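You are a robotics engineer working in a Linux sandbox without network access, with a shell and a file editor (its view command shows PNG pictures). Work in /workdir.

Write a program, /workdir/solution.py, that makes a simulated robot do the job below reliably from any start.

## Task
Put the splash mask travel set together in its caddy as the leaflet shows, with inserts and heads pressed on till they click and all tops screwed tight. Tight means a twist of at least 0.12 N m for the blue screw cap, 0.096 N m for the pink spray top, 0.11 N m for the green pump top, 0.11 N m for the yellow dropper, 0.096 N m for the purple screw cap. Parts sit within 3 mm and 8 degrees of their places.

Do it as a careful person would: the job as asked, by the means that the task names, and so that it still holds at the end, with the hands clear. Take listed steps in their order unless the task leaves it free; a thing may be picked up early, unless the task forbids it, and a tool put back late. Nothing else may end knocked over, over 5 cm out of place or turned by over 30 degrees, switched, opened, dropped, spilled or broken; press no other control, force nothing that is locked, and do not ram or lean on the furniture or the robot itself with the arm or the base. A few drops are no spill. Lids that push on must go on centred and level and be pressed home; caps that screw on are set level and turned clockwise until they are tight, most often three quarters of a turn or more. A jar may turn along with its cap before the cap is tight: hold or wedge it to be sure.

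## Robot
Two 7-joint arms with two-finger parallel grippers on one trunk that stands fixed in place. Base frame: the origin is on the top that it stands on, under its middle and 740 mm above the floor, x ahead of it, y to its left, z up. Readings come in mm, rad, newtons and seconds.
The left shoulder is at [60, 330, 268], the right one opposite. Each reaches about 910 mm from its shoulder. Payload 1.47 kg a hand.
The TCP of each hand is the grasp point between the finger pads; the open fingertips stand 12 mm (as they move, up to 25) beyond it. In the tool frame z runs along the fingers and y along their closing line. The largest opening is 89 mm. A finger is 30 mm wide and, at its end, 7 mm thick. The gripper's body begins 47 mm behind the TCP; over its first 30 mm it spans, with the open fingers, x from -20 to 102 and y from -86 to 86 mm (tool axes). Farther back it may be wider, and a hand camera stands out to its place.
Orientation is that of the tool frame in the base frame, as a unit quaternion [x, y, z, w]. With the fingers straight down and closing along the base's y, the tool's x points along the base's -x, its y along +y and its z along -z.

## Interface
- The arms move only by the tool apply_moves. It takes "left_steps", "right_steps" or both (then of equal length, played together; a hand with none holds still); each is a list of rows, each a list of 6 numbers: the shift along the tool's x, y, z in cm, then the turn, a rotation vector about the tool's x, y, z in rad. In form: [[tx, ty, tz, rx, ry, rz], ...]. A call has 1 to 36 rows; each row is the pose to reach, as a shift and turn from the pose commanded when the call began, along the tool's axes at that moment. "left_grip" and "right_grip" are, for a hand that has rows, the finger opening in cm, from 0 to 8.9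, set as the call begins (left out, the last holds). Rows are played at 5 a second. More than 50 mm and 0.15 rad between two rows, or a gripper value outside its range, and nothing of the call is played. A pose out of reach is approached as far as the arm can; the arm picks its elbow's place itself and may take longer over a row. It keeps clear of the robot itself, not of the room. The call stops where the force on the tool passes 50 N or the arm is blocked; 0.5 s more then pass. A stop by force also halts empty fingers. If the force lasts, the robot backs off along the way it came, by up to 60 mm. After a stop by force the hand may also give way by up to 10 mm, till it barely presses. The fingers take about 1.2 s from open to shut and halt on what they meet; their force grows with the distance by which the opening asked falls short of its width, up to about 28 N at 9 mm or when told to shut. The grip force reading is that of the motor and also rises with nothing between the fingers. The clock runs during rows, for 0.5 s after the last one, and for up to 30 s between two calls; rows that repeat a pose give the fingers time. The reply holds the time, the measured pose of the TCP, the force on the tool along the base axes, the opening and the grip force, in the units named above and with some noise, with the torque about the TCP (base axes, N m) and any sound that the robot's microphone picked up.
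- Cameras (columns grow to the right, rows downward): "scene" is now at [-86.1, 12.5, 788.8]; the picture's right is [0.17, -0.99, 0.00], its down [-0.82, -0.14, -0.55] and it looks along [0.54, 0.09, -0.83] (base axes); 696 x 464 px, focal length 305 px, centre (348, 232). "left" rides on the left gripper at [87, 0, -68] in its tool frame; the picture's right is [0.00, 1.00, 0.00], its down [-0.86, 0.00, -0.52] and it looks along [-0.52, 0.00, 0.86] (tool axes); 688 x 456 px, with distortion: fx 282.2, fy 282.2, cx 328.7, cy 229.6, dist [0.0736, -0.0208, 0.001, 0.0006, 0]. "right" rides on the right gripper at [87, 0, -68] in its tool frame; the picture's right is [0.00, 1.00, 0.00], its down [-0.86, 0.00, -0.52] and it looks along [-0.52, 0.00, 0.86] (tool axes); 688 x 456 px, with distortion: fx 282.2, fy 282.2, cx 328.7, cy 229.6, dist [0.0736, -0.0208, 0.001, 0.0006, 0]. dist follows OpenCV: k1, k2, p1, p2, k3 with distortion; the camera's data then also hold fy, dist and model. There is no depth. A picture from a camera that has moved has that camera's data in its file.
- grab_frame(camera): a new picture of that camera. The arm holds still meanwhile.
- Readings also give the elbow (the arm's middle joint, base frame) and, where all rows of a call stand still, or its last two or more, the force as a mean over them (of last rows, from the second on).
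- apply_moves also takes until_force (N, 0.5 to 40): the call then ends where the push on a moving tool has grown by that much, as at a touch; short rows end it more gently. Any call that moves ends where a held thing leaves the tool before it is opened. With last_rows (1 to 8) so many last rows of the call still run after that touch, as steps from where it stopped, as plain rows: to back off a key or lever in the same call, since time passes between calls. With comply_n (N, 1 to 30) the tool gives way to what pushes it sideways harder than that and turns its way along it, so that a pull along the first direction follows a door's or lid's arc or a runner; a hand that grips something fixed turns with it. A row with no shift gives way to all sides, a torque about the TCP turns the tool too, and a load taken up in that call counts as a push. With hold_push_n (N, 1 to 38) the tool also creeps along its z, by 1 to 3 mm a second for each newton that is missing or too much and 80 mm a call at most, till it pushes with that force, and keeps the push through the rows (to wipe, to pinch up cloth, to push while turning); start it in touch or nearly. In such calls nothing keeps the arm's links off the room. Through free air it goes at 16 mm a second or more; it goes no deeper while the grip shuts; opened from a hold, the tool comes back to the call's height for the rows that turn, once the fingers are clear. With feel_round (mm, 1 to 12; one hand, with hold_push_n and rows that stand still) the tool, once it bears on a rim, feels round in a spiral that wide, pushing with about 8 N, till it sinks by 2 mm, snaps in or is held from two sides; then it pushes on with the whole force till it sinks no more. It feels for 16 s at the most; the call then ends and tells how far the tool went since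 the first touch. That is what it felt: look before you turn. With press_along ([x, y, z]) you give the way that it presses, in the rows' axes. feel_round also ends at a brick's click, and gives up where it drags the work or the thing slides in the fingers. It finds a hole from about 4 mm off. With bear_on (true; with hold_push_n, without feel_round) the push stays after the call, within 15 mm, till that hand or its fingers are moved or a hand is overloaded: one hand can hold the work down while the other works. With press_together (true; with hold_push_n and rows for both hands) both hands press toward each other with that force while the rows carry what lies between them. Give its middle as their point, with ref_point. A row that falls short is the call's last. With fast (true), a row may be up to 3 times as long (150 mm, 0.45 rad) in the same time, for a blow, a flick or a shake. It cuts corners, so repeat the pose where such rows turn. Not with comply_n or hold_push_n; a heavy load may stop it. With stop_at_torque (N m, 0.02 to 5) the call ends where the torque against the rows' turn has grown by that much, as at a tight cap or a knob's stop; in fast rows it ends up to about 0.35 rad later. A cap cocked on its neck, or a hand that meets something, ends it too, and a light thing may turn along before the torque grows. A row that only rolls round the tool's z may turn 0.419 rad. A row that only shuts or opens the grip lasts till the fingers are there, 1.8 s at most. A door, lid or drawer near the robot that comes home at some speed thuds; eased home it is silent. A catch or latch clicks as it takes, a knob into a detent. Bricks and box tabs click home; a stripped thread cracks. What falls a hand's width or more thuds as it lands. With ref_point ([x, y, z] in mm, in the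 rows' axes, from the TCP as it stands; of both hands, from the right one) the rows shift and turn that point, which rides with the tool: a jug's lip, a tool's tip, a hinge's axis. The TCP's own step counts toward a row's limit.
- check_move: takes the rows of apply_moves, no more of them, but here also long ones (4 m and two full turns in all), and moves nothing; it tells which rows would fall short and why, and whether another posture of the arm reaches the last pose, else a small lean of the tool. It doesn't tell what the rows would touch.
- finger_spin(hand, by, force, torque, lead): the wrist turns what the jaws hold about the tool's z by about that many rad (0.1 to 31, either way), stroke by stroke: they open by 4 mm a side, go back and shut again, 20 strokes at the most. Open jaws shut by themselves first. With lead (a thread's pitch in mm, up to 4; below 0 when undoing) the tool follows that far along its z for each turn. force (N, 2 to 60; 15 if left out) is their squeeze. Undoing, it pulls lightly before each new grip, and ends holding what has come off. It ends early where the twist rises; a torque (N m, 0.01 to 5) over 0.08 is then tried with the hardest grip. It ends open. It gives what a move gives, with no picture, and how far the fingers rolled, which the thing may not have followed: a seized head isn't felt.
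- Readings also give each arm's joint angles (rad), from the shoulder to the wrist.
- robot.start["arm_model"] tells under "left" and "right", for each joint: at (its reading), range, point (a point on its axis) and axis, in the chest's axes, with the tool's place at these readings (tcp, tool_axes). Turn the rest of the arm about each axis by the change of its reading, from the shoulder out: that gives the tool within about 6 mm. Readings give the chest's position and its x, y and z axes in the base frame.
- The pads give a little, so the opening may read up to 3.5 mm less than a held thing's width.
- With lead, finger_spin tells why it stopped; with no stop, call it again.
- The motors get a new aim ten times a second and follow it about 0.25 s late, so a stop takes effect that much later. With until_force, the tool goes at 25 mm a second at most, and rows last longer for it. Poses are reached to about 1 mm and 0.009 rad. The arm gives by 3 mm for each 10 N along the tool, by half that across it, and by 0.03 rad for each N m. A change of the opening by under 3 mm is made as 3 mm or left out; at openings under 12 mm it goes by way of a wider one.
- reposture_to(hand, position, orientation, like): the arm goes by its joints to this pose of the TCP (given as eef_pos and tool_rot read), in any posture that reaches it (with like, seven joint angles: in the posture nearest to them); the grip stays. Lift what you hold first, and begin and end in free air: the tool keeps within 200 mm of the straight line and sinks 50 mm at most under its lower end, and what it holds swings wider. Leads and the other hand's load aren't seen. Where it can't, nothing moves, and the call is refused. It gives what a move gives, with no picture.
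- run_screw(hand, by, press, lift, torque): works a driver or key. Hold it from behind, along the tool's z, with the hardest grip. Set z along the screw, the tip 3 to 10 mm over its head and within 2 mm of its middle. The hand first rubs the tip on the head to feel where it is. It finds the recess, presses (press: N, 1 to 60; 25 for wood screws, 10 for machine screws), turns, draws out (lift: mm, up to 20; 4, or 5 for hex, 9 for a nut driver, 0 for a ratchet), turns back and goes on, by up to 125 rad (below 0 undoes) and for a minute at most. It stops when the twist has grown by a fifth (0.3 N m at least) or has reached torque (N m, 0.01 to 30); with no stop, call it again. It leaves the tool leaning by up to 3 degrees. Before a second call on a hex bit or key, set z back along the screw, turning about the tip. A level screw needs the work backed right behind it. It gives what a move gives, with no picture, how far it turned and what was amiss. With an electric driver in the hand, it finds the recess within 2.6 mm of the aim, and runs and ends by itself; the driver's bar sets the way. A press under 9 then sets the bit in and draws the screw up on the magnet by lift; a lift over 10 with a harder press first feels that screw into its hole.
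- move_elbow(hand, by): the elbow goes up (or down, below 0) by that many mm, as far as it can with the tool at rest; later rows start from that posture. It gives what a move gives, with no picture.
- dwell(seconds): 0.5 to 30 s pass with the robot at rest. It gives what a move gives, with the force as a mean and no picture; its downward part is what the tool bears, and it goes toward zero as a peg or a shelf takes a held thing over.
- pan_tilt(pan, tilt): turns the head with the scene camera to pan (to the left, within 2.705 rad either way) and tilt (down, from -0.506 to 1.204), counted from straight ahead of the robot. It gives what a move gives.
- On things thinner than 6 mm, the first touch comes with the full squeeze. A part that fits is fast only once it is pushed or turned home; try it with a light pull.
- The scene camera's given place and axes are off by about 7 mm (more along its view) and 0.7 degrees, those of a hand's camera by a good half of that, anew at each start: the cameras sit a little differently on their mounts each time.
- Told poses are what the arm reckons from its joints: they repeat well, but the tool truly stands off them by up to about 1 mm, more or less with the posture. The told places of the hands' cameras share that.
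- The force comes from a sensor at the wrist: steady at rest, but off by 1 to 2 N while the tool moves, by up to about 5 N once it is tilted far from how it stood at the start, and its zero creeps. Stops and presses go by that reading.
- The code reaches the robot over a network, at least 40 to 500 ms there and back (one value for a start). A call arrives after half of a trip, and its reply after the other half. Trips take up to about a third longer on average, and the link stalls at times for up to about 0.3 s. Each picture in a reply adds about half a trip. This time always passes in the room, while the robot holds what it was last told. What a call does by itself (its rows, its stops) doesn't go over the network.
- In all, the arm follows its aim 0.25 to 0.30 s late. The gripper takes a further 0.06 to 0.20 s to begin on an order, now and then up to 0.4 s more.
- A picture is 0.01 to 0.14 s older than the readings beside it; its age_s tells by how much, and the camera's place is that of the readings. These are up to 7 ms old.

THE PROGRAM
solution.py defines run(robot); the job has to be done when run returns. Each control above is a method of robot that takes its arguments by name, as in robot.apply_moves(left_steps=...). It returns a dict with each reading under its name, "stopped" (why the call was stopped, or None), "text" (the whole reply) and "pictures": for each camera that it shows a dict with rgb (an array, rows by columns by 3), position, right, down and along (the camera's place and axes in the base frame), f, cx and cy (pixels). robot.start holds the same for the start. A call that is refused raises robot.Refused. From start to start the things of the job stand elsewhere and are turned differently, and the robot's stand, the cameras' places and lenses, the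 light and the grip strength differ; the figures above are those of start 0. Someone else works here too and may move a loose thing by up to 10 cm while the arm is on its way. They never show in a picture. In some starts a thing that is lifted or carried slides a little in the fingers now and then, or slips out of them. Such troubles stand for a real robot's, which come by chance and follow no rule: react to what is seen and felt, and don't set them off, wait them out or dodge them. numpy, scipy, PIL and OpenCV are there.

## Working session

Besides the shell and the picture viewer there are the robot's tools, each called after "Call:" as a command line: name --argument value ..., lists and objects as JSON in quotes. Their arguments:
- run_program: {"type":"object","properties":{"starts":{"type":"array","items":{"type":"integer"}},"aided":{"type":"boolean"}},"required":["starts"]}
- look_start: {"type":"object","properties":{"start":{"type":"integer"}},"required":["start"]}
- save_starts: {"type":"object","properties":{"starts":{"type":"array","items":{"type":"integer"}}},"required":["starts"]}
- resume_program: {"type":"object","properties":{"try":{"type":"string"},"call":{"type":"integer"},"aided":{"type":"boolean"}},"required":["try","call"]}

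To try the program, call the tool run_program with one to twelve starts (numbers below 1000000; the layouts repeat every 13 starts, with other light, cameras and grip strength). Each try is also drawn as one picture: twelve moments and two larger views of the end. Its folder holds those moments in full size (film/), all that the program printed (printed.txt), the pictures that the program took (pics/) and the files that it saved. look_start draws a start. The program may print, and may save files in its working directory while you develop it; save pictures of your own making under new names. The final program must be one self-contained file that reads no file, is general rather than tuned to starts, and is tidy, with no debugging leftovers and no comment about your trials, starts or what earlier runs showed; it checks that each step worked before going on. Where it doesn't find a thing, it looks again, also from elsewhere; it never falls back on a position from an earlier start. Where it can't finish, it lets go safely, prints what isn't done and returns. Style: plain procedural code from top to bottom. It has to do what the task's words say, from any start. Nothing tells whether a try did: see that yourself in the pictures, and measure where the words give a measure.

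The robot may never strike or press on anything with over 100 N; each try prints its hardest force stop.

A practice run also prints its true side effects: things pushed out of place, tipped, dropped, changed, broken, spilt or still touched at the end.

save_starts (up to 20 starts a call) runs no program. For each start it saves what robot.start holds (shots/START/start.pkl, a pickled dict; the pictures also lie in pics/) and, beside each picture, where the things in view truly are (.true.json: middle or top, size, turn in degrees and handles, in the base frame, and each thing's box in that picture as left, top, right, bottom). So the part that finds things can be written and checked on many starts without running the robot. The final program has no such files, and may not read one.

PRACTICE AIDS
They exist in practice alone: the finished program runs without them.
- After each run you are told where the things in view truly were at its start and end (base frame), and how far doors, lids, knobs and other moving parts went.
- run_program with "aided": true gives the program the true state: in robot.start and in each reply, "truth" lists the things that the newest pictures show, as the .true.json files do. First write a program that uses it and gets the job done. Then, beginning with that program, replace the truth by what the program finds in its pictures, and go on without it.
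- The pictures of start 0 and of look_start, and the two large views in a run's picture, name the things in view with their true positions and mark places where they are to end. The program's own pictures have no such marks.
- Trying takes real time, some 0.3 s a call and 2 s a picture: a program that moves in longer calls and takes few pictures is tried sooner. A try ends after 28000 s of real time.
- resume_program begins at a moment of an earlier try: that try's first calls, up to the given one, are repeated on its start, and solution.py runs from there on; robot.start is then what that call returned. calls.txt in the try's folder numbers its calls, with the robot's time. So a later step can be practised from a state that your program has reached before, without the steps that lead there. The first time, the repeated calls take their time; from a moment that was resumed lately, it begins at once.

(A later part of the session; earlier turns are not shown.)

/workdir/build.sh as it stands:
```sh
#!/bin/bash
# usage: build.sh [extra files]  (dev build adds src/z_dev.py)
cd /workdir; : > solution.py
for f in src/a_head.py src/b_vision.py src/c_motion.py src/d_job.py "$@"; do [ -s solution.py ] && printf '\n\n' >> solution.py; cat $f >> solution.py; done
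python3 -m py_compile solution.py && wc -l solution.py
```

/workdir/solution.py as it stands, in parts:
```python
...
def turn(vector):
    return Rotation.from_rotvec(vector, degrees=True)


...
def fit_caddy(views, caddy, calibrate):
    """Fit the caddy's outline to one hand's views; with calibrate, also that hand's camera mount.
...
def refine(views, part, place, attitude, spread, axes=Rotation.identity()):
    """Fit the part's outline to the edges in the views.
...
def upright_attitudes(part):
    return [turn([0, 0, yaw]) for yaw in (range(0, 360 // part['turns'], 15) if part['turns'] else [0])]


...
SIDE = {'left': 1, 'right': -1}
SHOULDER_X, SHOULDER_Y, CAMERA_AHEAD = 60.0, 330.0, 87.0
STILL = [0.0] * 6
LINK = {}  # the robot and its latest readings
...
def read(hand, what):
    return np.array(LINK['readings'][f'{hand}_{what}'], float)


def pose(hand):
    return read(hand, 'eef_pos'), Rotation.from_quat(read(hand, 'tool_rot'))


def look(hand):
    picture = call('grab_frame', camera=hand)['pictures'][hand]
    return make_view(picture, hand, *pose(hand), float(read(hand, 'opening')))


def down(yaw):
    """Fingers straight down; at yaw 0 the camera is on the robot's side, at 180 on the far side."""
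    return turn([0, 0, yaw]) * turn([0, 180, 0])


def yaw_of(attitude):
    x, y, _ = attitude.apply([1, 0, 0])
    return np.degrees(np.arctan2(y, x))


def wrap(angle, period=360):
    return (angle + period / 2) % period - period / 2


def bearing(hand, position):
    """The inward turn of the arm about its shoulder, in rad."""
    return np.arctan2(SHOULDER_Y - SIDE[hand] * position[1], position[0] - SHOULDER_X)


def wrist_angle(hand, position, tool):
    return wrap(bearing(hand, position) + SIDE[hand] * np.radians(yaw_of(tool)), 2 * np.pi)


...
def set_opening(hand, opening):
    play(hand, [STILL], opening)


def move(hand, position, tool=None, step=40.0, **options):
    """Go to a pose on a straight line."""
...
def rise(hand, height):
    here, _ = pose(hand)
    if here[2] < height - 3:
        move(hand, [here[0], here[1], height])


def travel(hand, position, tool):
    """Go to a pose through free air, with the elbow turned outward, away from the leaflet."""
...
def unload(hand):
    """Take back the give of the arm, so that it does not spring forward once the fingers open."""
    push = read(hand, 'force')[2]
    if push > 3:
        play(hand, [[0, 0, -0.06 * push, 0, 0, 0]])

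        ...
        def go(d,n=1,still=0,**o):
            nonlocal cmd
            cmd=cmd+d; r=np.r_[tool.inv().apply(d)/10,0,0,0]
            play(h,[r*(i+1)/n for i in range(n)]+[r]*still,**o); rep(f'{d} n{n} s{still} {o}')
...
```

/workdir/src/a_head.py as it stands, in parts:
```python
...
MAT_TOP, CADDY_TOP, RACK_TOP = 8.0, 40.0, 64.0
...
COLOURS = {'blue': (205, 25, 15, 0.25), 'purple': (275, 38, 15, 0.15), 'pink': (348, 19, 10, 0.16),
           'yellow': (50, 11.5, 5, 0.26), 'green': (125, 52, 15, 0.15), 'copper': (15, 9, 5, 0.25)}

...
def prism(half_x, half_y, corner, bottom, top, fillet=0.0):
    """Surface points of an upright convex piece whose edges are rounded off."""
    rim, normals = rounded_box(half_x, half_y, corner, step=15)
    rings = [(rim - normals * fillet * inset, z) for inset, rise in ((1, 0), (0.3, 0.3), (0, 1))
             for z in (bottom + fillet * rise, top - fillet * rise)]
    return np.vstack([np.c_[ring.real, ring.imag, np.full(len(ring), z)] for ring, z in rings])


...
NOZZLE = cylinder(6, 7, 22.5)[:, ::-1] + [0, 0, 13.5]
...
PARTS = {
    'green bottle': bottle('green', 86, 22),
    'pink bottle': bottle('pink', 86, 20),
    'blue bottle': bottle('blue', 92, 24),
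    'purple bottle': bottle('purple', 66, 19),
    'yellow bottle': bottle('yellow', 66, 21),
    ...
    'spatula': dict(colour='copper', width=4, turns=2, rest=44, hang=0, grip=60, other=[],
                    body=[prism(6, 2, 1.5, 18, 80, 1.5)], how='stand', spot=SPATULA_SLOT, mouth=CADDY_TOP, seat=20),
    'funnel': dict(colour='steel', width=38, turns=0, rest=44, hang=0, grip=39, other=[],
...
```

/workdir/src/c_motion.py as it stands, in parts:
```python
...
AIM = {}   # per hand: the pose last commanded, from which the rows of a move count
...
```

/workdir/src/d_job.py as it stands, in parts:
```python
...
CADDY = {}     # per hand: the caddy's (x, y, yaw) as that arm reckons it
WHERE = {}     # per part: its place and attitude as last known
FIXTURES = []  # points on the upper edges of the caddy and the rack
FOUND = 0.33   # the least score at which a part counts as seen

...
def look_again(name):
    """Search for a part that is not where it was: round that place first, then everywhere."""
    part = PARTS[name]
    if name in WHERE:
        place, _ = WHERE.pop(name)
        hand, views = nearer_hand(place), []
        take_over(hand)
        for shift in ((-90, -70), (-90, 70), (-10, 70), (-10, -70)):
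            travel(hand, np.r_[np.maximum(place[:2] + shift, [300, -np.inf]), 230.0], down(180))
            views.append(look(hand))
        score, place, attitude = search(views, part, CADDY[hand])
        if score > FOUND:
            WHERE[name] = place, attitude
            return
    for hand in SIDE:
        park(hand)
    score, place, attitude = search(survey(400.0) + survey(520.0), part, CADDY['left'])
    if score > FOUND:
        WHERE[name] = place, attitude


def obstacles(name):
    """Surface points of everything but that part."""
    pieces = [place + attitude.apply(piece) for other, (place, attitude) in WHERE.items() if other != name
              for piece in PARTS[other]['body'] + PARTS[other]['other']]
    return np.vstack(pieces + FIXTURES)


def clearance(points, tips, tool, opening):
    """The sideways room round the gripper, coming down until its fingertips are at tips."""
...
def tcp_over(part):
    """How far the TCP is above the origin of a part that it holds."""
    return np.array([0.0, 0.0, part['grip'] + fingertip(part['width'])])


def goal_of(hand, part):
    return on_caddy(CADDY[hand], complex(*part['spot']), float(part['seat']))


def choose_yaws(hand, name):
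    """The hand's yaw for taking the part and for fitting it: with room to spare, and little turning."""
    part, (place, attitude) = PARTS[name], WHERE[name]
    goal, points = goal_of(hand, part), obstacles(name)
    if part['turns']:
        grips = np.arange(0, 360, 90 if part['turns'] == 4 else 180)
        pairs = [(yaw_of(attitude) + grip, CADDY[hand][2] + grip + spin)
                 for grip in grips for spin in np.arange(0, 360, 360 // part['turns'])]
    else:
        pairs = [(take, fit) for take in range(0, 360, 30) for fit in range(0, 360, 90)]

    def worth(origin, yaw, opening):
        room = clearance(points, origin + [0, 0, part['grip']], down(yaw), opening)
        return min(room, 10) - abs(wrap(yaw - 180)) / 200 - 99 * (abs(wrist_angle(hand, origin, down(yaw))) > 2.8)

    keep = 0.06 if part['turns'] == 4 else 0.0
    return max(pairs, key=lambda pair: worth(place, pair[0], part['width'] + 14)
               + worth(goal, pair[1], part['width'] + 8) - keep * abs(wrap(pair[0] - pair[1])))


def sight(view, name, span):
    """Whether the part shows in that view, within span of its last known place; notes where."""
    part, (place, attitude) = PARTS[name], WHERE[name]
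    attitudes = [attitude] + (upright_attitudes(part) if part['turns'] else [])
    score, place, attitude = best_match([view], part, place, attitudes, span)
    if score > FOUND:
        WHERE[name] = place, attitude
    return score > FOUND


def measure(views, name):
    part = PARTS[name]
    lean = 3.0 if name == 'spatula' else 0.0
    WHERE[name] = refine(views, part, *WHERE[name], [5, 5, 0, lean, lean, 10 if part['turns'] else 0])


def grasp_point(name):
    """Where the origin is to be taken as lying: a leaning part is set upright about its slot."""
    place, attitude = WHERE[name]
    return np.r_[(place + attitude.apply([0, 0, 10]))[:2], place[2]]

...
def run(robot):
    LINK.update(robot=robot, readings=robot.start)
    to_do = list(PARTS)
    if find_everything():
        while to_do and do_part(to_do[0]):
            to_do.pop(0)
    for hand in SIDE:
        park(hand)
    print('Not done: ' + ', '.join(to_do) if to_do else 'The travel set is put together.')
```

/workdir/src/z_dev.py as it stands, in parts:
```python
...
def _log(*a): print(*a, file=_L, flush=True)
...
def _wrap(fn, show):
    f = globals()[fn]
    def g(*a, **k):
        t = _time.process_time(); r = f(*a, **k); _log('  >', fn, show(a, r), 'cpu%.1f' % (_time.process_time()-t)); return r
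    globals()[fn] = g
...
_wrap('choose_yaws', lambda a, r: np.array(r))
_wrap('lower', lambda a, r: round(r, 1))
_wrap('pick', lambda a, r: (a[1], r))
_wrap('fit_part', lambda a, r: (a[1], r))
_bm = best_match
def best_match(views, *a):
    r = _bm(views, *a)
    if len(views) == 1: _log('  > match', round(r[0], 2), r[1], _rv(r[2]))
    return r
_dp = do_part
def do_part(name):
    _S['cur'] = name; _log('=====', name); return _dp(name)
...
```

View /tmp/m.png

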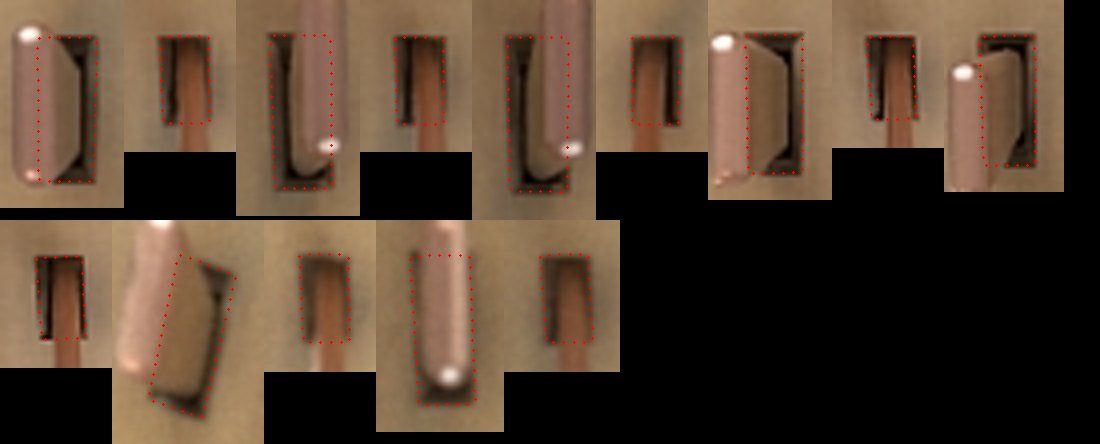

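```bash
cd /workdir && python3 - <<'E'
s=open('src/a_head.py').read()
s=s.replace("'copper': (15, 9, 5, 0.25)","'copper': (11, 13, 5, 0.15)")
s=s.replace("body=[prism(6, 2, 1.5, 18, 80, 1.5)]","body=[prism(6, 1.7, 1.2, 55, 80, 1.2)]")
s+="""# The spatula leans, so its slot in the rack tells where to take it.
RACK_SLOT = dict(colour='dark', body=[prism(7.75, 3.75, 0.5, 19.9, 20)], other=[])
"""
open('src/a_head.py','w').write(s)
s=open('src/d_job.py').read()
a=s.index("def choose_yaws")
s=s[:a]+'''def choose_yaws(hand, name):
    """The hand's yaw for taking the part and for fitting it: with room to spare, and little turning."""
    part, (place, attitude) = PARTS[name], WHERE[name]
    goal, points, now = goal_of(hand, part), obstacles(name), yaw_of(AIM[hand][1]) + 180
    if part['turns']:
        grips = np.arange(0, 360, 90 if part['turns'] == 4 else 180)
        pairs = [(yaw_of(attitude) + grip, CADDY[hand][2] + grip + spin)
                 for grip in grips for spin in np.arange(0, 360, 360 // part['turns'])]
    else:
        pairs = [(take, fit) for take in range(0, 360, 30) for fit in range(0, 360, 90)]

    def worth(origin, yaw, opening):
        room = clearance(points, origin + [0, 0, part['grip']], down(yaw), opening)
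        strain = max(abs(wrist_angle(hand, origin, down(yaw))) - 2.3, 0)
        return min(room, 10) - abs(wrap(yaw - 180)) / 200 - abs(wrap(yaw - now)) / 500 - 30 * strain

    keep = 0.06 if part['turns'] == 4 else 0.0
    return max(pairs, key=lambda pair: worth(place, pair[0], part['width'] + 14)
               + worth(goal, pair[1], part['width'] + 8) - keep * abs(wrap(pair[0] - pair[1])))


def locate(views, part, place, attitudes, span):
    """The part's exact place and attitude, if the last view shows it within span of that place; else None."""
    score, place, attitude = best_match(views[-1:], part, place, attitudes, span)
    if score < STILL_THERE:
        return None
    return refine(views, part, place, attitude, [5, 5, 0, 0, 0, 10 if part.get('turns') != 0 else 0])


def top_of(part):
    return max(piece[:, 2].max() for piece in part['body'] + part['other'])


def safe_height(name=None):
    """A TCP height at which the hand, with that part in it, clears everything."""
    below = tcp_over(PARTS[name])[2] + PARTS[name]['hang'] if name else 25.0
    return obstacles(name)[:, 2].max() + 18 + below


def holding(hand, part):
    return abs(read(hand, 'opening') - part['width']) < 3


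def pick(hand, name):
    """Look at the part from above and from close by, take it and lift it. Gives the yaw for fitting it, or None."""
    part, (place, attitude) = PARTS[name], WHERE[name]
    tool = down(choose_yaws(hand, name)[0])
    travel(hand, np.r_[place[:2], safe_height()] - tool.apply([CAMERA_AHEAD, 0, 0]), tool)
    if read(hand, 'opening') < part['width'] + 30:
        set_opening(hand, part['width'] + 36)
    views = [look(hand)]
    found = locate(views, part, place, [attitude] + (upright_attitudes(part) if part['turns'] else []), 18)
    if not found:
        look_again(name)
        return None
    place, attitude = WHERE[name] = found
    take, fit = choose_yaws(hand, name)
    clear = part['rest'] + top_of(part) + 28
    travel(hand, np.r_[place[:2], safe_height()], down(take))
    move(hand, np.r_[place[:2], clear + 5], opening=part['width'] + 14)
    views.append(look(hand))
    if name == 'spatula':
        found = locate(views, RACK_SLOT, place, [attitude], 7.5)
    else:
        found = locate(views, part, place, [attitude], 1.5)
    if not found:
        return None
    place, attitude = WHERE[name] = found
    target = place + tcp_over(part)
    move(hand, np.r_[place[:2], clear], down(take + (wrap(yaw_of(attitude) - take, 90) if part['turns'] else 0)))
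    if descend(hand, target) > 2:
        return None
    set_opening(hand, 0)
    if not holding(hand, part):
        set_opening(hand, part['width'] + 14)
        return None
    rise(hand, safe_height(name))
    return fit if holding(hand, part) else None


# ---------------------------------------------------------------- fitting a part

# Sideways steps with which to feel for a mouth, as complex numbers.
NUDGES = [radius * np.exp(2j * np.pi * (step + radius) / count)
          for radius, count in ((1.2, 5), (2.4, 9)) for step in range(count)]


def descend(hand, position):
    """Go straight down until something is touched twice over. Gives the height that is left."""
    for _ in range(2):
        if not move(hand, position, step=5, until_force=8)['stopped']:
            break
    return pose(hand)[0][2] - position[2]


def lower(hand, part, place, mouth):
    """Bring the held part down until its origin is at place, feeling round where it is caught on the way.

    Tells whether it got there.
    """
    target = place + tcp_over(part)
    move(hand, target + [0, 0, mouth + part['hang'] + 7 - place[2]])
    left, nudges, middle = descend(hand, target - [0, 0, 3]) - 3, list(NUDGES), target
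    while left > 2 and nudges and holding(hand, part):
        nudge = nudges.pop(0)
        target = middle + [nudge.real, nudge.imag, 0]
        rise(hand, target[2] + left + 2.5)
        move(hand, target + [0, 0, left + 2.5])
        before, left = left, descend(hand, target - [0, 0, 3]) - 3
        if left < before - 4:
            nudges, middle = list(NUDGES), target
    return left <= 2 and holding(hand, part)


def press_home(hand):
    for push in (15, 22, 29, 36):
        if not LINK['clicked']:
            play(hand, [STILL] * 5, hold_push_n=push)
    return LINK['clicked']


def screw_tight(hand, part):
    """Turn the top clockwise, stroke by stroke, until it holds well over the twist asked for."""
    turned, stroke, near, preload = 0.0, 0.0, 0, 1.5
    idle, (axis, tool) = read(hand, 'torque')[2], AIM[hand]
    while turned < 17 and holding(hand, part):
        if stroke > 5.1:
            height = pose(hand)[0][2]
            move(hand, np.r_[AIM[hand][0][:2], height])
            set_opening(hand, part['width'] + 8)
            play(hand, [[0, 0, 0, 0, 0, -stroke * (i + 1) / 14] for i in range(14)])
            move(hand, np.r_[axis[:2], height], tool)
            set_opening(hand, 0)
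            stroke = 0.0
        before = pose(hand)[1]
        if near:
            reply = play(hand, [[0, 0, 0.002, 0, 0, 0.05]] * 2)
        else:
            count = int(min(13, np.ceil((5.2 - stroke) / 0.2), max(1, (8.7 - turned) // 0.2) if turned < 8.5 else 13))
            angles = np.arange(1, count + 1) * (0.2 if turned < 8.5 else 0.1)
            rows = [[0, 0, (preload + angle * 2.7 / 6.28) / 10, 0, 0, angle] for angle in angles]
            reply, preload = play(hand, rows, stop_at_torque=0.08), 0.0
        done = (before.inv() * pose(hand)[1]).as_rotvec()[2]
        turned, stroke = turned + done, stroke + done
        twist = read(hand, 'torque')[2] - idle
        if near and twist > 1.45 * part['tight']:
            return turned > 5
        near = 5 if reply['stopped'] and not near else (near if twist > 0.05 else max(near - 1, 0))
    return False


def nozzle_turn(hand, part, yaw):
    """How far the held pump head has rolled between the fingers, about the vertical."""
    view = look(hand)
    attitude = turn([0, 0, yaw])
    _, seen = refine([view], dict(part, body=[NOZZLE]), view['tcp'] - tcp_over(part), attitude, [0, 0, 2, 0, 0, 10])
    return wrap(yaw_of(seen) - yaw)


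def let_go(hand, part):
    unload(hand)
    set_opening(hand, part['width'] + 8)
    rise(hand, safe_height())


def fit_part(hand, name, yaw):
    """Carry the held part to its place, fit it and let go. Tells whether it is fitted."""
    part, taken = PARTS[name], AIM[hand][1]
    goal = goal_of(hand, part)
    if part['how'] == 'screw':
        yaw = 180 + SIDE[hand] * np.degrees(SIDE[hand] * 2.6 - bearing(hand, goal))
    elif name == 'white pump head':
        yaw -= nozzle_turn(hand, part, yaw_of(WHERE[name][1]))
    travel(hand, np.r_[goal[:2], safe_height(name)], down(yaw))
    if not holding(hand, part):
        return False
    fit_caddy([look(hand)], CADDY[hand], False)
    LINK['clicked'] = False
    proud = {'stand': 0, 'press': 6 if name == 'pink hood' else 2, 'screw': 4}[part['how']]
    if not lower(hand, part, goal + [0, 0, proud], part['mouth']):
        rise(hand, safe_height(name))
        if holding(hand, part):
            place = WHERE[name][0]
            travel(hand, np.r_[place[:2], safe_height(name)], taken)
            lower(hand, part, place, RACK_TOP if part['rest'] > MAT_TOP else MAT_TOP)
            let_go(hand, part)
        return False
    fitted = part['how'] == 'stand' or (press_home(hand) if part['how'] == 'press' else screw_tight(hand, part))
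    let_go(hand, part)
    if fitted:
        WHERE[name] = goal, turn([0, 0, CADDY[hand][2]])
        if part['how'] == 'stand' or name == 'white pump head':
            locate([look(hand)], part, goal, [WHERE[name][1]], 3)
    return fitted


'''+s[s.index("def do_part"):]
s=s.replace("FOUND = 0.33   # the least score at which a part counts as seen","FOUND, STILL_THERE = 0.33, 0.24  # the least scores at which a part counts as seen: anywhere, or where it was")
s=s.replace("[300, -np.inf]","[320, -np.inf]")
s=s.replace("    LINK.update(robot=robot, readings=robot.start)\n","    LINK.update(robot=robot, readings=robot.start, clicked=False)\n    AIM.update({hand: pose(hand) for hand in SIDE})\n")
open('src/d_job.py','w').write(s)
s=open('src/z_dev.py').read()
s=s.replace("_wrap('lower', lambda a, r: round(r, 1))","_wrap('lower', lambda a, r: r)\n_wrap('descend', lambda a, r: round(r, 1))\n_wrap('nozzle_turn', lambda a, r: round(r, 1))")
s=s.replace("l[:70]","l[-75:]")
s=s.replace("""_bm = best_match""","""_pl = play
def play(hand, *a, **k):
    r = _pl(hand, *a, **k); e = pose(hand)[0]-AIM[hand][0]
    if np.abs(e).max() > 0.9: _log('      off aim', e)
    return r
_bm = best_match""")
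open('src/z_dev.py','w').write(s)
E
./build.sh src/z_dev.py; python3 -m pyflakes solution.py 2>/dev/null | head
```

```text
958 solution.py
```

```bash
cd /workdir && python3 - <<'E'
s=open('src/d_job.py').read()
s=s.replace("""

def descend(hand""","""# Per way of fitting: how far above its seat a part first bears, and how much higher still it counts as in.
PROUD, SLACK = {'stand': 0, 'press': 2, 'screw': 4}, {'stand': 10, 'press': 3.3, 'screw': 5}


def descend(hand""")
s=s.replace("while left > 2 and nudges","while left > SLACK[part['how']] and nudges").replace("return left <= 2 and holding","return left <= SLACK[part['how']] and holding")
s=s.replace("""    proud = {'stand': 0, 'press': 6 if name == 'pink hood' else 2, 'screw': 4}[part['how']]
""","""    proud = 6 if name == 'pink hood' else PROUD[part['how']]
""")
open('src/d_job.py','w').write(s)
E
./build.sh src/z_dev.py; sed -n '/^NUDGES/,/^def lower/p' solution.py
```

```text
960 solution.py
NUDGES = [radius * np.exp(2j * np.pi * (step + radius) / count)
          for radius, count in ((1.2, 5), (2.4, 9)) for step in range(count)]
# Per way of fitting: how far above its seat a part first bears, and how much higher still it counts as in.
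PROUD, SLACK = {'stand': 0, 'press': 2, 'screw': 4}, {'stand': 10, 'press': 3.3, 'screw': 5}


def descend(hand, position):
    """Go straight down until something is touched twice over. Gives the height that is left."""
    for _ in range(2):
        if not move(hand, position, step=5, until_force=8)['stopped']:
            break
    return pose(hand)[0][2] - position[2]


def lower(hand, part, place, mouth):
```

Call:
run_program --starts '[13,14,15,16,17,18,19,20]' --aided true

```text
start 13: the program ran to its end; ended at 630 s after 436 calls; force stops 0; side effects: none; picture: runs/013_start13/film.png
truly, at the start (base frame, mm): blue travel bottle middle [503.0, -150.0, 54.0], turned 90.0 degrees; pink travel bottle middle [383.0, -280.0, 51.0], turned 90.0 degrees; green travel bottle middle [503.0, -220.0, 51.0], turned 90.0 degrees; yellow travel bottle middle [383.0, -140.0, 41.0], turned 90.0 degrees; purple travel bottle middle [383.0, -210.0, 41.0], turned 90.0 degrees; small funnel middle [341.0, 382.0, 69.0], turned 90.0 degrees; cream spatula middle [407.0, 382.0, 84.0], turned 90.0 degrees; blue flow reducer middle [405.0, 222.0, 64.0], turned 90.0 degrees; yellow dropper wiper middle [405.0, 274.0, 64.0], turned 90.0 degrees; purple ball insert middle [405.0, 326.0, 67.0], turned 90.0 degrees; blue screw cap middle [508.0, 210.0, 22.0], turned 90.0 degrees; pink spray top middle [341.0, 222.0, 60.0], turned 90.0 degrees; green pump top middle [341.0, 274.0, 58.0], turned 90.0 degrees; yellow dropper middle [341.0, 326.0, 73.0], turned 90.0 degrees; purple screw cap middle [508.0, 270.0, 25.0], turned 90.0 degrees; pink spray hood middle [508.0, 330.0, 21.0], turned 90.0 degrees
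truly, at the end (base frame, mm): blue travel bottle middle [412.0, -35.0, 62.0], turned 88.0 degrees; pink travel bottle middle [413.0, 26.0, 59.0], turned 90.0 degrees; green travel bottle middle [412.0, 89.0, 59.0], turned 89.0 degrees; yellow travel bottle middle [474.0, -35.0, 49.0], turned 88.0 degrees; purple travel bottle middle [474.0, 27.0, 49.0], turned 88.0 degrees; small funnel middle [474.0, 88.0, 45.0], turned 101.0 degrees; cream spatula middle [444.0, 130.0, 60.0], turned 0.0 degrees; blue screw cap middle [412.0, -35.0, 108.0], turned 15.0 degrees; pink spray top middle [413.0, 26.0, 84.0], turned 28.0 degrees; green pump top middle [412.0, 89.0, 82.0], turned 94.0 degrees; yellow dropper middle [474.0, -35.0, 78.0], turned 80.0 degrees; purple screw cap middle [474.0, 27.0, 85.0], turned 31.0 degrees; pink spray hood middle [413.0, 26.0, 120.0], turned 90.0 degrees; white pump head middle [419.0, 89.0, 123.0], turned 93.0 degrees; travel set board middle [433.0, 40.0, 32.0], turned 90.0 degrees; travel caddy middle [443.0, 40.0, 24.0], turned 90.0 degrees
The travel set is put together.

start 14: the program ran to its end; ended at 680 s after 412 calls; force stops 0; side effects: none; picture: runs/013_start14/film.png
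truly, at the start (base frame, mm): blue travel bottle middle [503.0, -250.0, 54.0], turned 90.0 degrees; pink travel bottle middle [383.0, -380.0, 51.0], turned 90.0 degrees; green travel bottle middle [503.0, -320.0, 51.0], turned 90.0 degrees; yellow travel bottle middle [383.0, -240.0, 41.0], turned 90.0 degrees; purple travel bottle middle [383.0, -310.0, 41.0], turned 90.0 degrees; small funnel middle [341.0, 282.0, 69.0], turned 90.0 degrees; cream spatula middle [407.0, 282.0, 84.0], turned 90.0 degrees; blue flow reducer middle [405.0, 122.0, 64.0], turned 90.0 degrees; yellow dropper wiper middle [405.0, 174.0, 64.0], turned 90.0 degrees; purple ball insert middle [405.0, 226.0, 67.0], turned 90.0 degrees; blue screw cap middle [508.0, 110.0, 22.0], turned 90.0 degrees; pink spray top middle [341.0, 122.0, 60.0], turned 90.0 degrees; green pump top middle [341.0, 174.0, 58.0], turned 90.0 degrees; yellow dropper middle [341.0, 226.0, 73.0], turned 90.0 degrees; purple screw cap middle [508.0, 170.0, 25.0], turned 90.0 degrees; pink spray hood middle [508.0, 230.0, 21.0], turned 90.0 degrees
truly, at the end (base frame, mm): blue travel bottle middle [411.0, -135.0, 62.0], turned 87.0 degrees; pink travel bottle middle [412.0, -74.0, 59.0], turned 90.0 degrees; green travel bottle middle [412.0, -11.0, 59.0], turned 89.0 degrees; yellow travel bottle middle [473.0, -135.0, 49.0], turned 88.0 degrees; purple travel bottle middle [473.0, -73.0, 49.0], turned 88.0 degrees; small funnel middle [474.0, -12.0, 45.0], turned 90.0 degrees; cream spatula middle [443.0, 29.0, 60.0], turned 0.0 degrees; blue screw cap middle [411.0, -135.0, 108.0], turned -8.0 degrees; pink spray top middle [412.0, -74.0, 84.0], turned 18.0 degrees; green pump top middle [412.0, -11.0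, 82.0], turned 82.0 degrees; yellow dropper middle [473.0, -135.0, 78.0], turned 75.0 degrees; purple screw cap middle [473.0, -73.0, 85.0], turned 22.0 degrees; pink spray hood middle [412.0, -74.0, 120.0], turned 90.0 degrees; white pump head middle [418.0, -11.0, 123.0], turned 89.0 degrees; travel caddy middle [443.0, -60.0, 24.0], turned 90.0 degrees; travel set board middle [433.0, -60.0, 32.0], turned 90.0 degrees
The travel set is put together.

start 15: the program ran to its end; ended at 717 s after 425 calls; force stops 0; side effects: none; picture: runs/013_start15/film.png
truly, at the start (base frame, mm): blue travel bottle middle [503.0, -150.0, 54.0], turned 90.0 degrees; pink travel bottle middle [383.0, -280.0, 51.0], turned 90.0 degrees; green travel bottle middle [503.0, -220.0, 51.0], turned 90.0 degrees; yellow travel bottle middle [383.0, -140.0, 41.0], turned 90.0 degrees; purple travel bottle middle [383.0, -210.0, 41.0], turned 90.0 degrees; small funnel middle [341.0, 382.0, 69.0], turned 90.0 degrees; cream spatula middle [407.0, 382.0, 84.0], turned 90.0 degrees; blue flow reducer middle [405.0, 222.0, 64.0], turned 90.0 degrees; yellow dropper wiper middle [405.0, 274.0, 64.0], turned 90.0 degrees; purple ball insert middle [405.0, 326.0, 67.0], turned 90.0 degrees; blue screw cap middle [508.0, 210.0, 22.0], turned 90.0 degrees; pink spray top middle [341.0, 222.0, 60.0], turned 90.0 degrees; green pump top middle [341.0, 274.0, 58.0], turned 90.0 degrees; yellow dropper middle [341.0, 326.0, 73.0], turned 90.0 degrees; purple screw cap middle [508.0, 270.0, 25.0], turned 90.0 degrees; pink spray hood middle [508.0, 330.0, 21.0], turned 90.0 degrees
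truly, at the end (base frame, mm): blue travel bottle middle [412.0, -35.0, 62.0], turned 88.0 degrees; pink travel bottle middle [412.0, 27.0, 59.0], turned 89.0 degrees; green travel bottle middle [412.0, 89.0, 59.0], turned 89.0 degrees; yellow travel bottle middle [474.0, -35.0, 49.0], turned 88.0 degrees; purple travel bottle middle [474.0, 27.0, 49.0], turned 88.0 degrees; small funnel middle [474.0, 89.0, 45.0], turned 90.0 degrees; cream spatula middle [443.0, 132.0, 60.0], turned 180.0 degrees; blue screw cap middle [412.0, -35.0, 108.0], turned 19.0 degrees; pink spray top middle [412.0, 27.0, 84.0], turned 28.0 degrees; green pump top middle [412.0, 89.0, 82.0], turned 90.0 degrees; yellow dropper middle [474.0, -35.0, 78.0], turned 83.0 degrees; purple screw cap middle [474.0, 27.0, 85.0], turned 27.0 degrees; pink spray hood middle [412.0, 27.0, 120.0], turned 90.0 degrees; white pump head middle [419.0, 89.0, 123.0], turned 88.0 degrees; travel set board middle [433.0, 40.0, 32.0], turned 90.0 degrees; travel caddy middle [443.0, 40.0, 24.0], turned 90.0 degrees
The travel set is put together.

start 16: the program ran to its end; ended at 594 s after 409 calls; force stops 0; side effects: none; picture: runs/013_start16/film.png
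truly, at the start (base frame, mm): blue travel bottle middle [503.0, -150.0, 54.0], turned 90.0 degrees; pink travel bottle middle [383.0, -280.0, 51.0], turned 90.0 degrees; green travel bottle middle [503.0, -220.0, 51.0], turned 90.0 degrees; yellow travel bottle middle [383.0, -140.0, 41.0], turned 90.0 degrees; purple travel bottle middle [383.0, -210.0, 41.0], turned 90.0 degrees; small funnel middle [341.0, 382.0, 69.0], turned 90.0 degrees; cream spatula middle [407.0, 382.0, 84.0], turned 90.0 degrees; blue flow reducer middle [405.0, 222.0, 64.0], turned 90.0 degrees; yellow dropper wiper middle [405.0, 274.0, 64.0], turned 90.0 degrees; purple ball insert middle [405.0, 326.0, 67.0], turned 90.0 degrees; blue screw cap middle [508.0, 210.0, 22.0], turned 90.0 degrees; pink spray top middle [341.0, 222.0, 60.0], turned 90.0 degrees; green pump top middle [341.0, 274.0, 58.0], turned 90.0 degrees; yellow dropper middle [341.0, 326.0, 73.0], turned 90.0 degrees; purple screw cap middle [508.0, 270.0, 25.0], turned 90.0 degrees; pink spray hood middle [508.0, 330.0, 21.0], turned 90.0 degrees
truly, at the end (base frame, mm): blue travel bottle middle [412.0, -35.0, 62.0], turned 88.0 degrees; pink travel bottle middle [413.0, 27.0, 59.0], turned 89.0 degrees; green travel bottle middle [412.0, 89.0, 59.0], turned 89.0 degrees; yellow travel bottle middle [474.0, -35.0, 49.0], turned 90.0 degrees; purple travel bottle middle [474.0, 27.0, 49.0], turned 88.0 degrees; small funnel middle [474.0, 89.0, 45.0], turned 90.0 degrees; cream spatula middle [443.0, 132.0, 60.0], turned 180.0 degrees; blue screw cap middle [412.0, -35.0, 108.0], turned 19.0 degrees; pink spray top middle [413.0, 27.0, 84.0], turned 28.0 degrees; green pump top middle [412.0, 89.0, 82.0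], turned 83.0 degrees; yellow dropper middle [474.0, -35.0, 78.0], turned 85.0 degrees; purple screw cap middle [474.0, 27.0, 85.0], turned 29.0 degrees; pink spray hood middle [413.0, 27.0, 120.0], turned 90.0 degrees; white pump head middle [419.0, 89.0, 123.0], turned 86.0 degrees; travel set board middle [433.0, 40.0, 32.0], turned 90.0 degrees; travel caddy middle [443.0, 40.0, 24.0], turned 90.0 degrees
The travel set is put together.

start 17: the program ran to its end; ended at 629 s after 412 calls; force stops 0; side effects: none; picture: runs/013_start17/film.png
truly, at the start (base frame, mm): blue travel bottle middle [503.0, -150.0, 54.0], turned 90.0 degrees; pink travel bottle middle [383.0, -280.0, 51.0], turned 90.0 degrees; green travel bottle middle [503.0, -220.0, 51.0], turned 90.0 degrees; yellow travel bottle middle [383.0, -140.0, 41.0], turned 90.0 degrees; purple travel bottle middle [383.0, -210.0, 41.0], turned 90.0 degrees; small funnel middle [341.0, 382.0, 69.0], turned 90.0 degrees; cream spatula middle [407.0, 382.0, 84.0], turned 90.0 degrees; blue flow reducer middle [405.0, 222.0, 64.0], turned 90.0 degrees; yellow dropper wiper middle [405.0, 274.0, 64.0], turned 90.0 degrees; purple ball insert middle [405.0, 326.0, 67.0], turned 90.0 degrees; blue screw cap middle [508.0, 210.0, 22.0], turned 90.0 degrees; pink spray top middle [341.0, 222.0, 60.0], turned 90.0 degrees; green pump top middle [341.0, 274.0, 58.0], turned 90.0 degrees; yellow dropper middle [341.0, 326.0, 73.0], turned 90.0 degrees; purple screw cap middle [508.0, 270.0, 25.0], turned 90.0 degrees; pink spray hood middle [508.0, 330.0, 21.0], turned 90.0 degrees
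truly, at the end (base frame, mm): blue travel bottle middle [412.0, -35.0, 62.0], turned 88.0 degrees; pink travel bottle middle [412.0, 28.0, 59.0], turned 89.0 degrees; green travel bottle middle [412.0, 89.0, 59.0], turned 89.0 degrees; yellow travel bottle middle [474.0, -35.0, 49.0], turned 88.0 degrees; purple travel bottle middle [474.0, 27.0, 49.0], turned 88.0 degrees; small funnel middle [474.0, 89.0, 45.0], turned 90.0 degrees; cream spatula middle [444.0, 132.0, 60.0], turned 180.0 degrees; blue screw cap middle [412.0, -35.0, 108.0], turned 16.0 degrees; pink spray top middle [412.0, 28.0, 84.0], turned 28.0 degrees; green pump top middle [412.0, 89.0, 82.0], turned 90.0 degrees; yellow dropper middle [474.0, -35.0, 78.0], turned 85.0 degrees; purple screw cap middle [474.0, 27.0, 85.0], turned 29.0 degrees; pink spray hood middle [412.0, 28.0, 120.0], turned 90.0 degrees; white pump head middle [418.0, 89.0, 123.0], turned 88.0 degrees; travel set board middle [433.0, 40.0, 32.0], turned 90.0 degrees; travel caddy middle [443.0, 40.0, 24.0], turned 90.0 degrees
The travel set is put together.

start 18: the program ran to its end; ended at 749 s after 423 calls; force stops 0; side effects: none; picture: runs/013_start18/film.png
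truly, at the start (base frame, mm): blue travel bottle middle [503.0, -150.0, 54.0], turned 90.0 degrees; pink travel bottle middle [383.0, -280.0, 51.0], turned 90.0 degrees; green travel bottle middle [503.0, -220.0, 51.0], turned 90.0 degrees; yellow travel bottle middle [383.0, -140.0, 41.0], turned 90.0 degrees; purple travel bottle middle [383.0, -210.0, 41.0], turned 90.0 degrees; small funnel middle [341.0, 382.0, 69.0], turned 90.0 degrees; cream spatula middle [407.0, 382.0, 84.0], turned 90.0 degrees; blue flow reducer middle [405.0, 222.0, 64.0], turned 90.0 degrees; yellow dropper wiper middle [405.0, 274.0, 64.0], turned 90.0 degrees; purple ball insert middle [405.0, 326.0, 67.0], turned 90.0 degrees; blue screw cap middle [508.0, 210.0, 22.0], turned 90.0 degrees; pink spray top middle [341.0, 222.0, 60.0], turned 90.0 degrees; green pump top middle [341.0, 274.0, 58.0], turned 90.0 degrees; yellow dropper middle [341.0, 326.0, 73.0], turned 90.0 degrees; purple screw cap middle [508.0, 270.0, 25.0], turned 90.0 degrees; pink spray hood middle [508.0, 330.0, 21.0], turned 90.0 degrees
truly, at the end (base frame, mm): blue travel bottle middle [412.0, -35.0, 62.0], turned 88.0 degrees; pink travel bottle middle [413.0, 28.0, 59.0], turned 90.0 degrees; green travel bottle middle [412.0, 89.0, 59.0], turned 89.0 degrees; yellow travel bottle middle [474.0, -35.0, 49.0], turned 88.0 degrees; purple travel bottle middle [474.0, 27.0, 49.0], turned 88.0 degrees; small funnel middle [474.0, 89.0, 45.0], turned 90.0 degrees; cream spatula middle [443.0, 132.0, 60.0], turned -180.0 degrees; blue screw cap middle [412.0, -35.0, 108.0], turned 16.0 degrees; pink spray top middle [413.0, 28.0, 84.0], turned 25.0 degrees; green pump top middle [412.0, 89.0, 82.0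], turned 94.0 degrees; yellow dropper middle [474.0, -35.0, 78.0], turned 80.0 degrees; purple screw cap middle [474.0, 27.0, 85.0], turned 28.0 degrees; pink spray hood middle [413.0, 28.0, 120.0], turned 91.0 degrees; white pump head middle [419.0, 89.0, 123.0], turned 90.0 degrees; travel set board middle [433.0, 40.0, 32.0], turned 90.0 degrees; travel caddy middle [443.0, 40.0, 24.0], turned 90.0 degrees
The travel set is put together.

start 19: the program ran to its end; ended at 739 s after 462 calls; force stops 0; side effects: none; picture: runs/013_start19/film.png
truly, at the start (base frame, mm): blue travel bottle middle [503.0, -150.0, 54.0], turned 90.0 degrees; pink travel bottle middle [383.0, -280.0, 51.0], turned 90.0 degrees; green travel bottle middle [503.0, -220.0, 51.0], turned 90.0 degrees; yellow travel bottle middle [383.0, -140.0, 41.0], turned 90.0 degrees; purple travel bottle middle [383.0, -210.0, 41.0], turned 90.0 degrees; small funnel middle [341.0, 382.0, 69.0], turned 90.0 degrees; cream spatula middle [407.0, 382.0, 84.0], turned 90.0 degrees; blue flow reducer middle [405.0, 222.0, 64.0], turned 90.0 degrees; yellow dropper wiper middle [405.0, 274.0, 64.0], turned 90.0 degrees; purple ball insert middle [405.0, 326.0, 67.0], turned 90.0 degrees; blue screw cap middle [508.0, 210.0, 22.0], turned 90.0 degrees; pink spray top middle [341.0, 222.0, 60.0], turned 90.0 degrees; green pump top middle [341.0, 274.0, 58.0], turned 90.0 degrees; yellow dropper middle [341.0, 326.0, 73.0], turned 90.0 degrees; purple screw cap middle [508.0, 270.0, 25.0], turned 90.0 degrees; pink spray hood middle [508.0, 330.0, 21.0], turned 90.0 degrees
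truly, at the end (base frame, mm): blue travel bottle middle [412.0, -35.0, 62.0], turned 88.0 degrees; pink travel bottle middle [413.0, 27.0, 59.0], turned 90.0 degrees; green travel bottle middle [412.0, 89.0, 59.0], turned 89.0 degrees; yellow travel bottle middle [474.0, -35.0, 49.0], turned 88.0 degrees; purple travel bottle middle [474.0, 27.0, 49.0], turned 88.0 degrees; small funnel middle [474.0, 89.0, 45.0], turned 90.0 degrees; cream spatula middle [444.0, 130.0, 60.0], turned 180.0 degrees; blue screw cap middle [412.0, -35.0, 108.0], turned 22.0 degrees; pink spray top middle [413.0, 27.0, 84.0], turned 26.0 degrees; green pump top middle [412.0, 89.0, 82.0], turned 92.0 degrees; yellow dropper middle [474.0, -35.0, 78.0], turned 81.0 degrees; purple screw cap middle [474.0, 27.0, 85.0], turned 27.0 degrees; pink spray hood middle [413.0, 27.0, 120.0], turned 90.0 degrees; white pump head middle [419.0, 89.0, 123.0], turned 91.0 degrees; travel set board middle [433.0, 40.0, 32.0], turned 90.0 degrees; travel caddy middle [443.0, 40.0, 24.0], turned 90.0 degrees
The travel set is put together.

start 20: the program ran to its end; ended at 880 s after 580 calls; force stops 0; side effects: travel hood on the floor; picture: runs/013_start20/film.png
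truly, at the start (base frame, mm): blue travel bottle middle [503.0, -250.0, 54.0], turned 90.0 degrees; pink travel bottle middle [383.0, -380.0, 51.0], turned 90.0 degrees; green travel bottle middle [503.0, -320.0, 51.0], turned 90.0 degrees; yellow travel bottle middle [383.0, -240.0, 41.0], turned 90.0 degrees; purple travel bottle middle [383.0, -310.0, 41.0], turned 90.0 degrees; small funnel middle [341.0, 282.0, 69.0], turned 90.0 degrees; cream spatula middle [407.0, 282.0, 84.0], turned 90.0 degrees; blue flow reducer middle [405.0, 122.0, 64.0], turned 90.0 degrees; yellow dropper wiper middle [405.0, 174.0, 64.0], turned 90.0 degrees; purple ball insert middle [405.0, 226.0, 67.0], turned 90.0 degrees; blue screw cap middle [508.0, 110.0, 22.0], turned 90.0 degrees; pink spray top middle [341.0, 122.0, 60.0], turned 90.0 degrees; green pump top middle [341.0, 174.0, 58.0], turned 90.0 degrees; yellow dropper middle [341.0, 226.0, 73.0], turned 90.0 degrees; purple screw cap middle [508.0, 170.0, 25.0], turned 90.0 degrees; pink spray hood middle [508.0, 230.0, 21.0], turned 90.0 degrees
truly, at the end (base frame, mm): blue travel bottle middle [412.0, -135.0, 62.0], turned 88.0 degrees; pink travel bottle middle [412.0, -73.0, 59.0], turned 88.0 degrees; green travel bottle middle [412.0, -11.0, 59.0], turned 89.0 degrees; yellow travel bottle middle [474.0, -135.0, 49.0], turned 88.0 degrees; purple travel bottle middle [474.0, -73.0, 49.0], turned 88.0 degrees; small funnel middle [341.0, 282.0, 69.0], turned 90.0 degrees; cream spatula middle [407.0, 282.0, 84.0], turned 90.0 degrees; blue screw cap middle [412.0, -135.0, 108.0], turned 11.0 degrees; pink spray top middle [412.0, -73.0, 84.0], turned 16.0 degrees; green pump top middle [412.0, -11.0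, 82.0], turned 81.0 degrees; yellow dropper middle [474.0, -135.0, 78.0], turned 76.0 degrees; purple screw cap middle [474.0, -73.0, 85.0], turned 7.0 degrees; white pump head middle [418.0, -10.0, 123.0], turned 99.0 degrees; travel caddy middle [443.0, -60.0, 24.0], turned 90.0 degrees; travel set board middle [433.0, -60.0, 32.0], turned 90.0 degrees
Not done: pink hood, spatula, funnel
```

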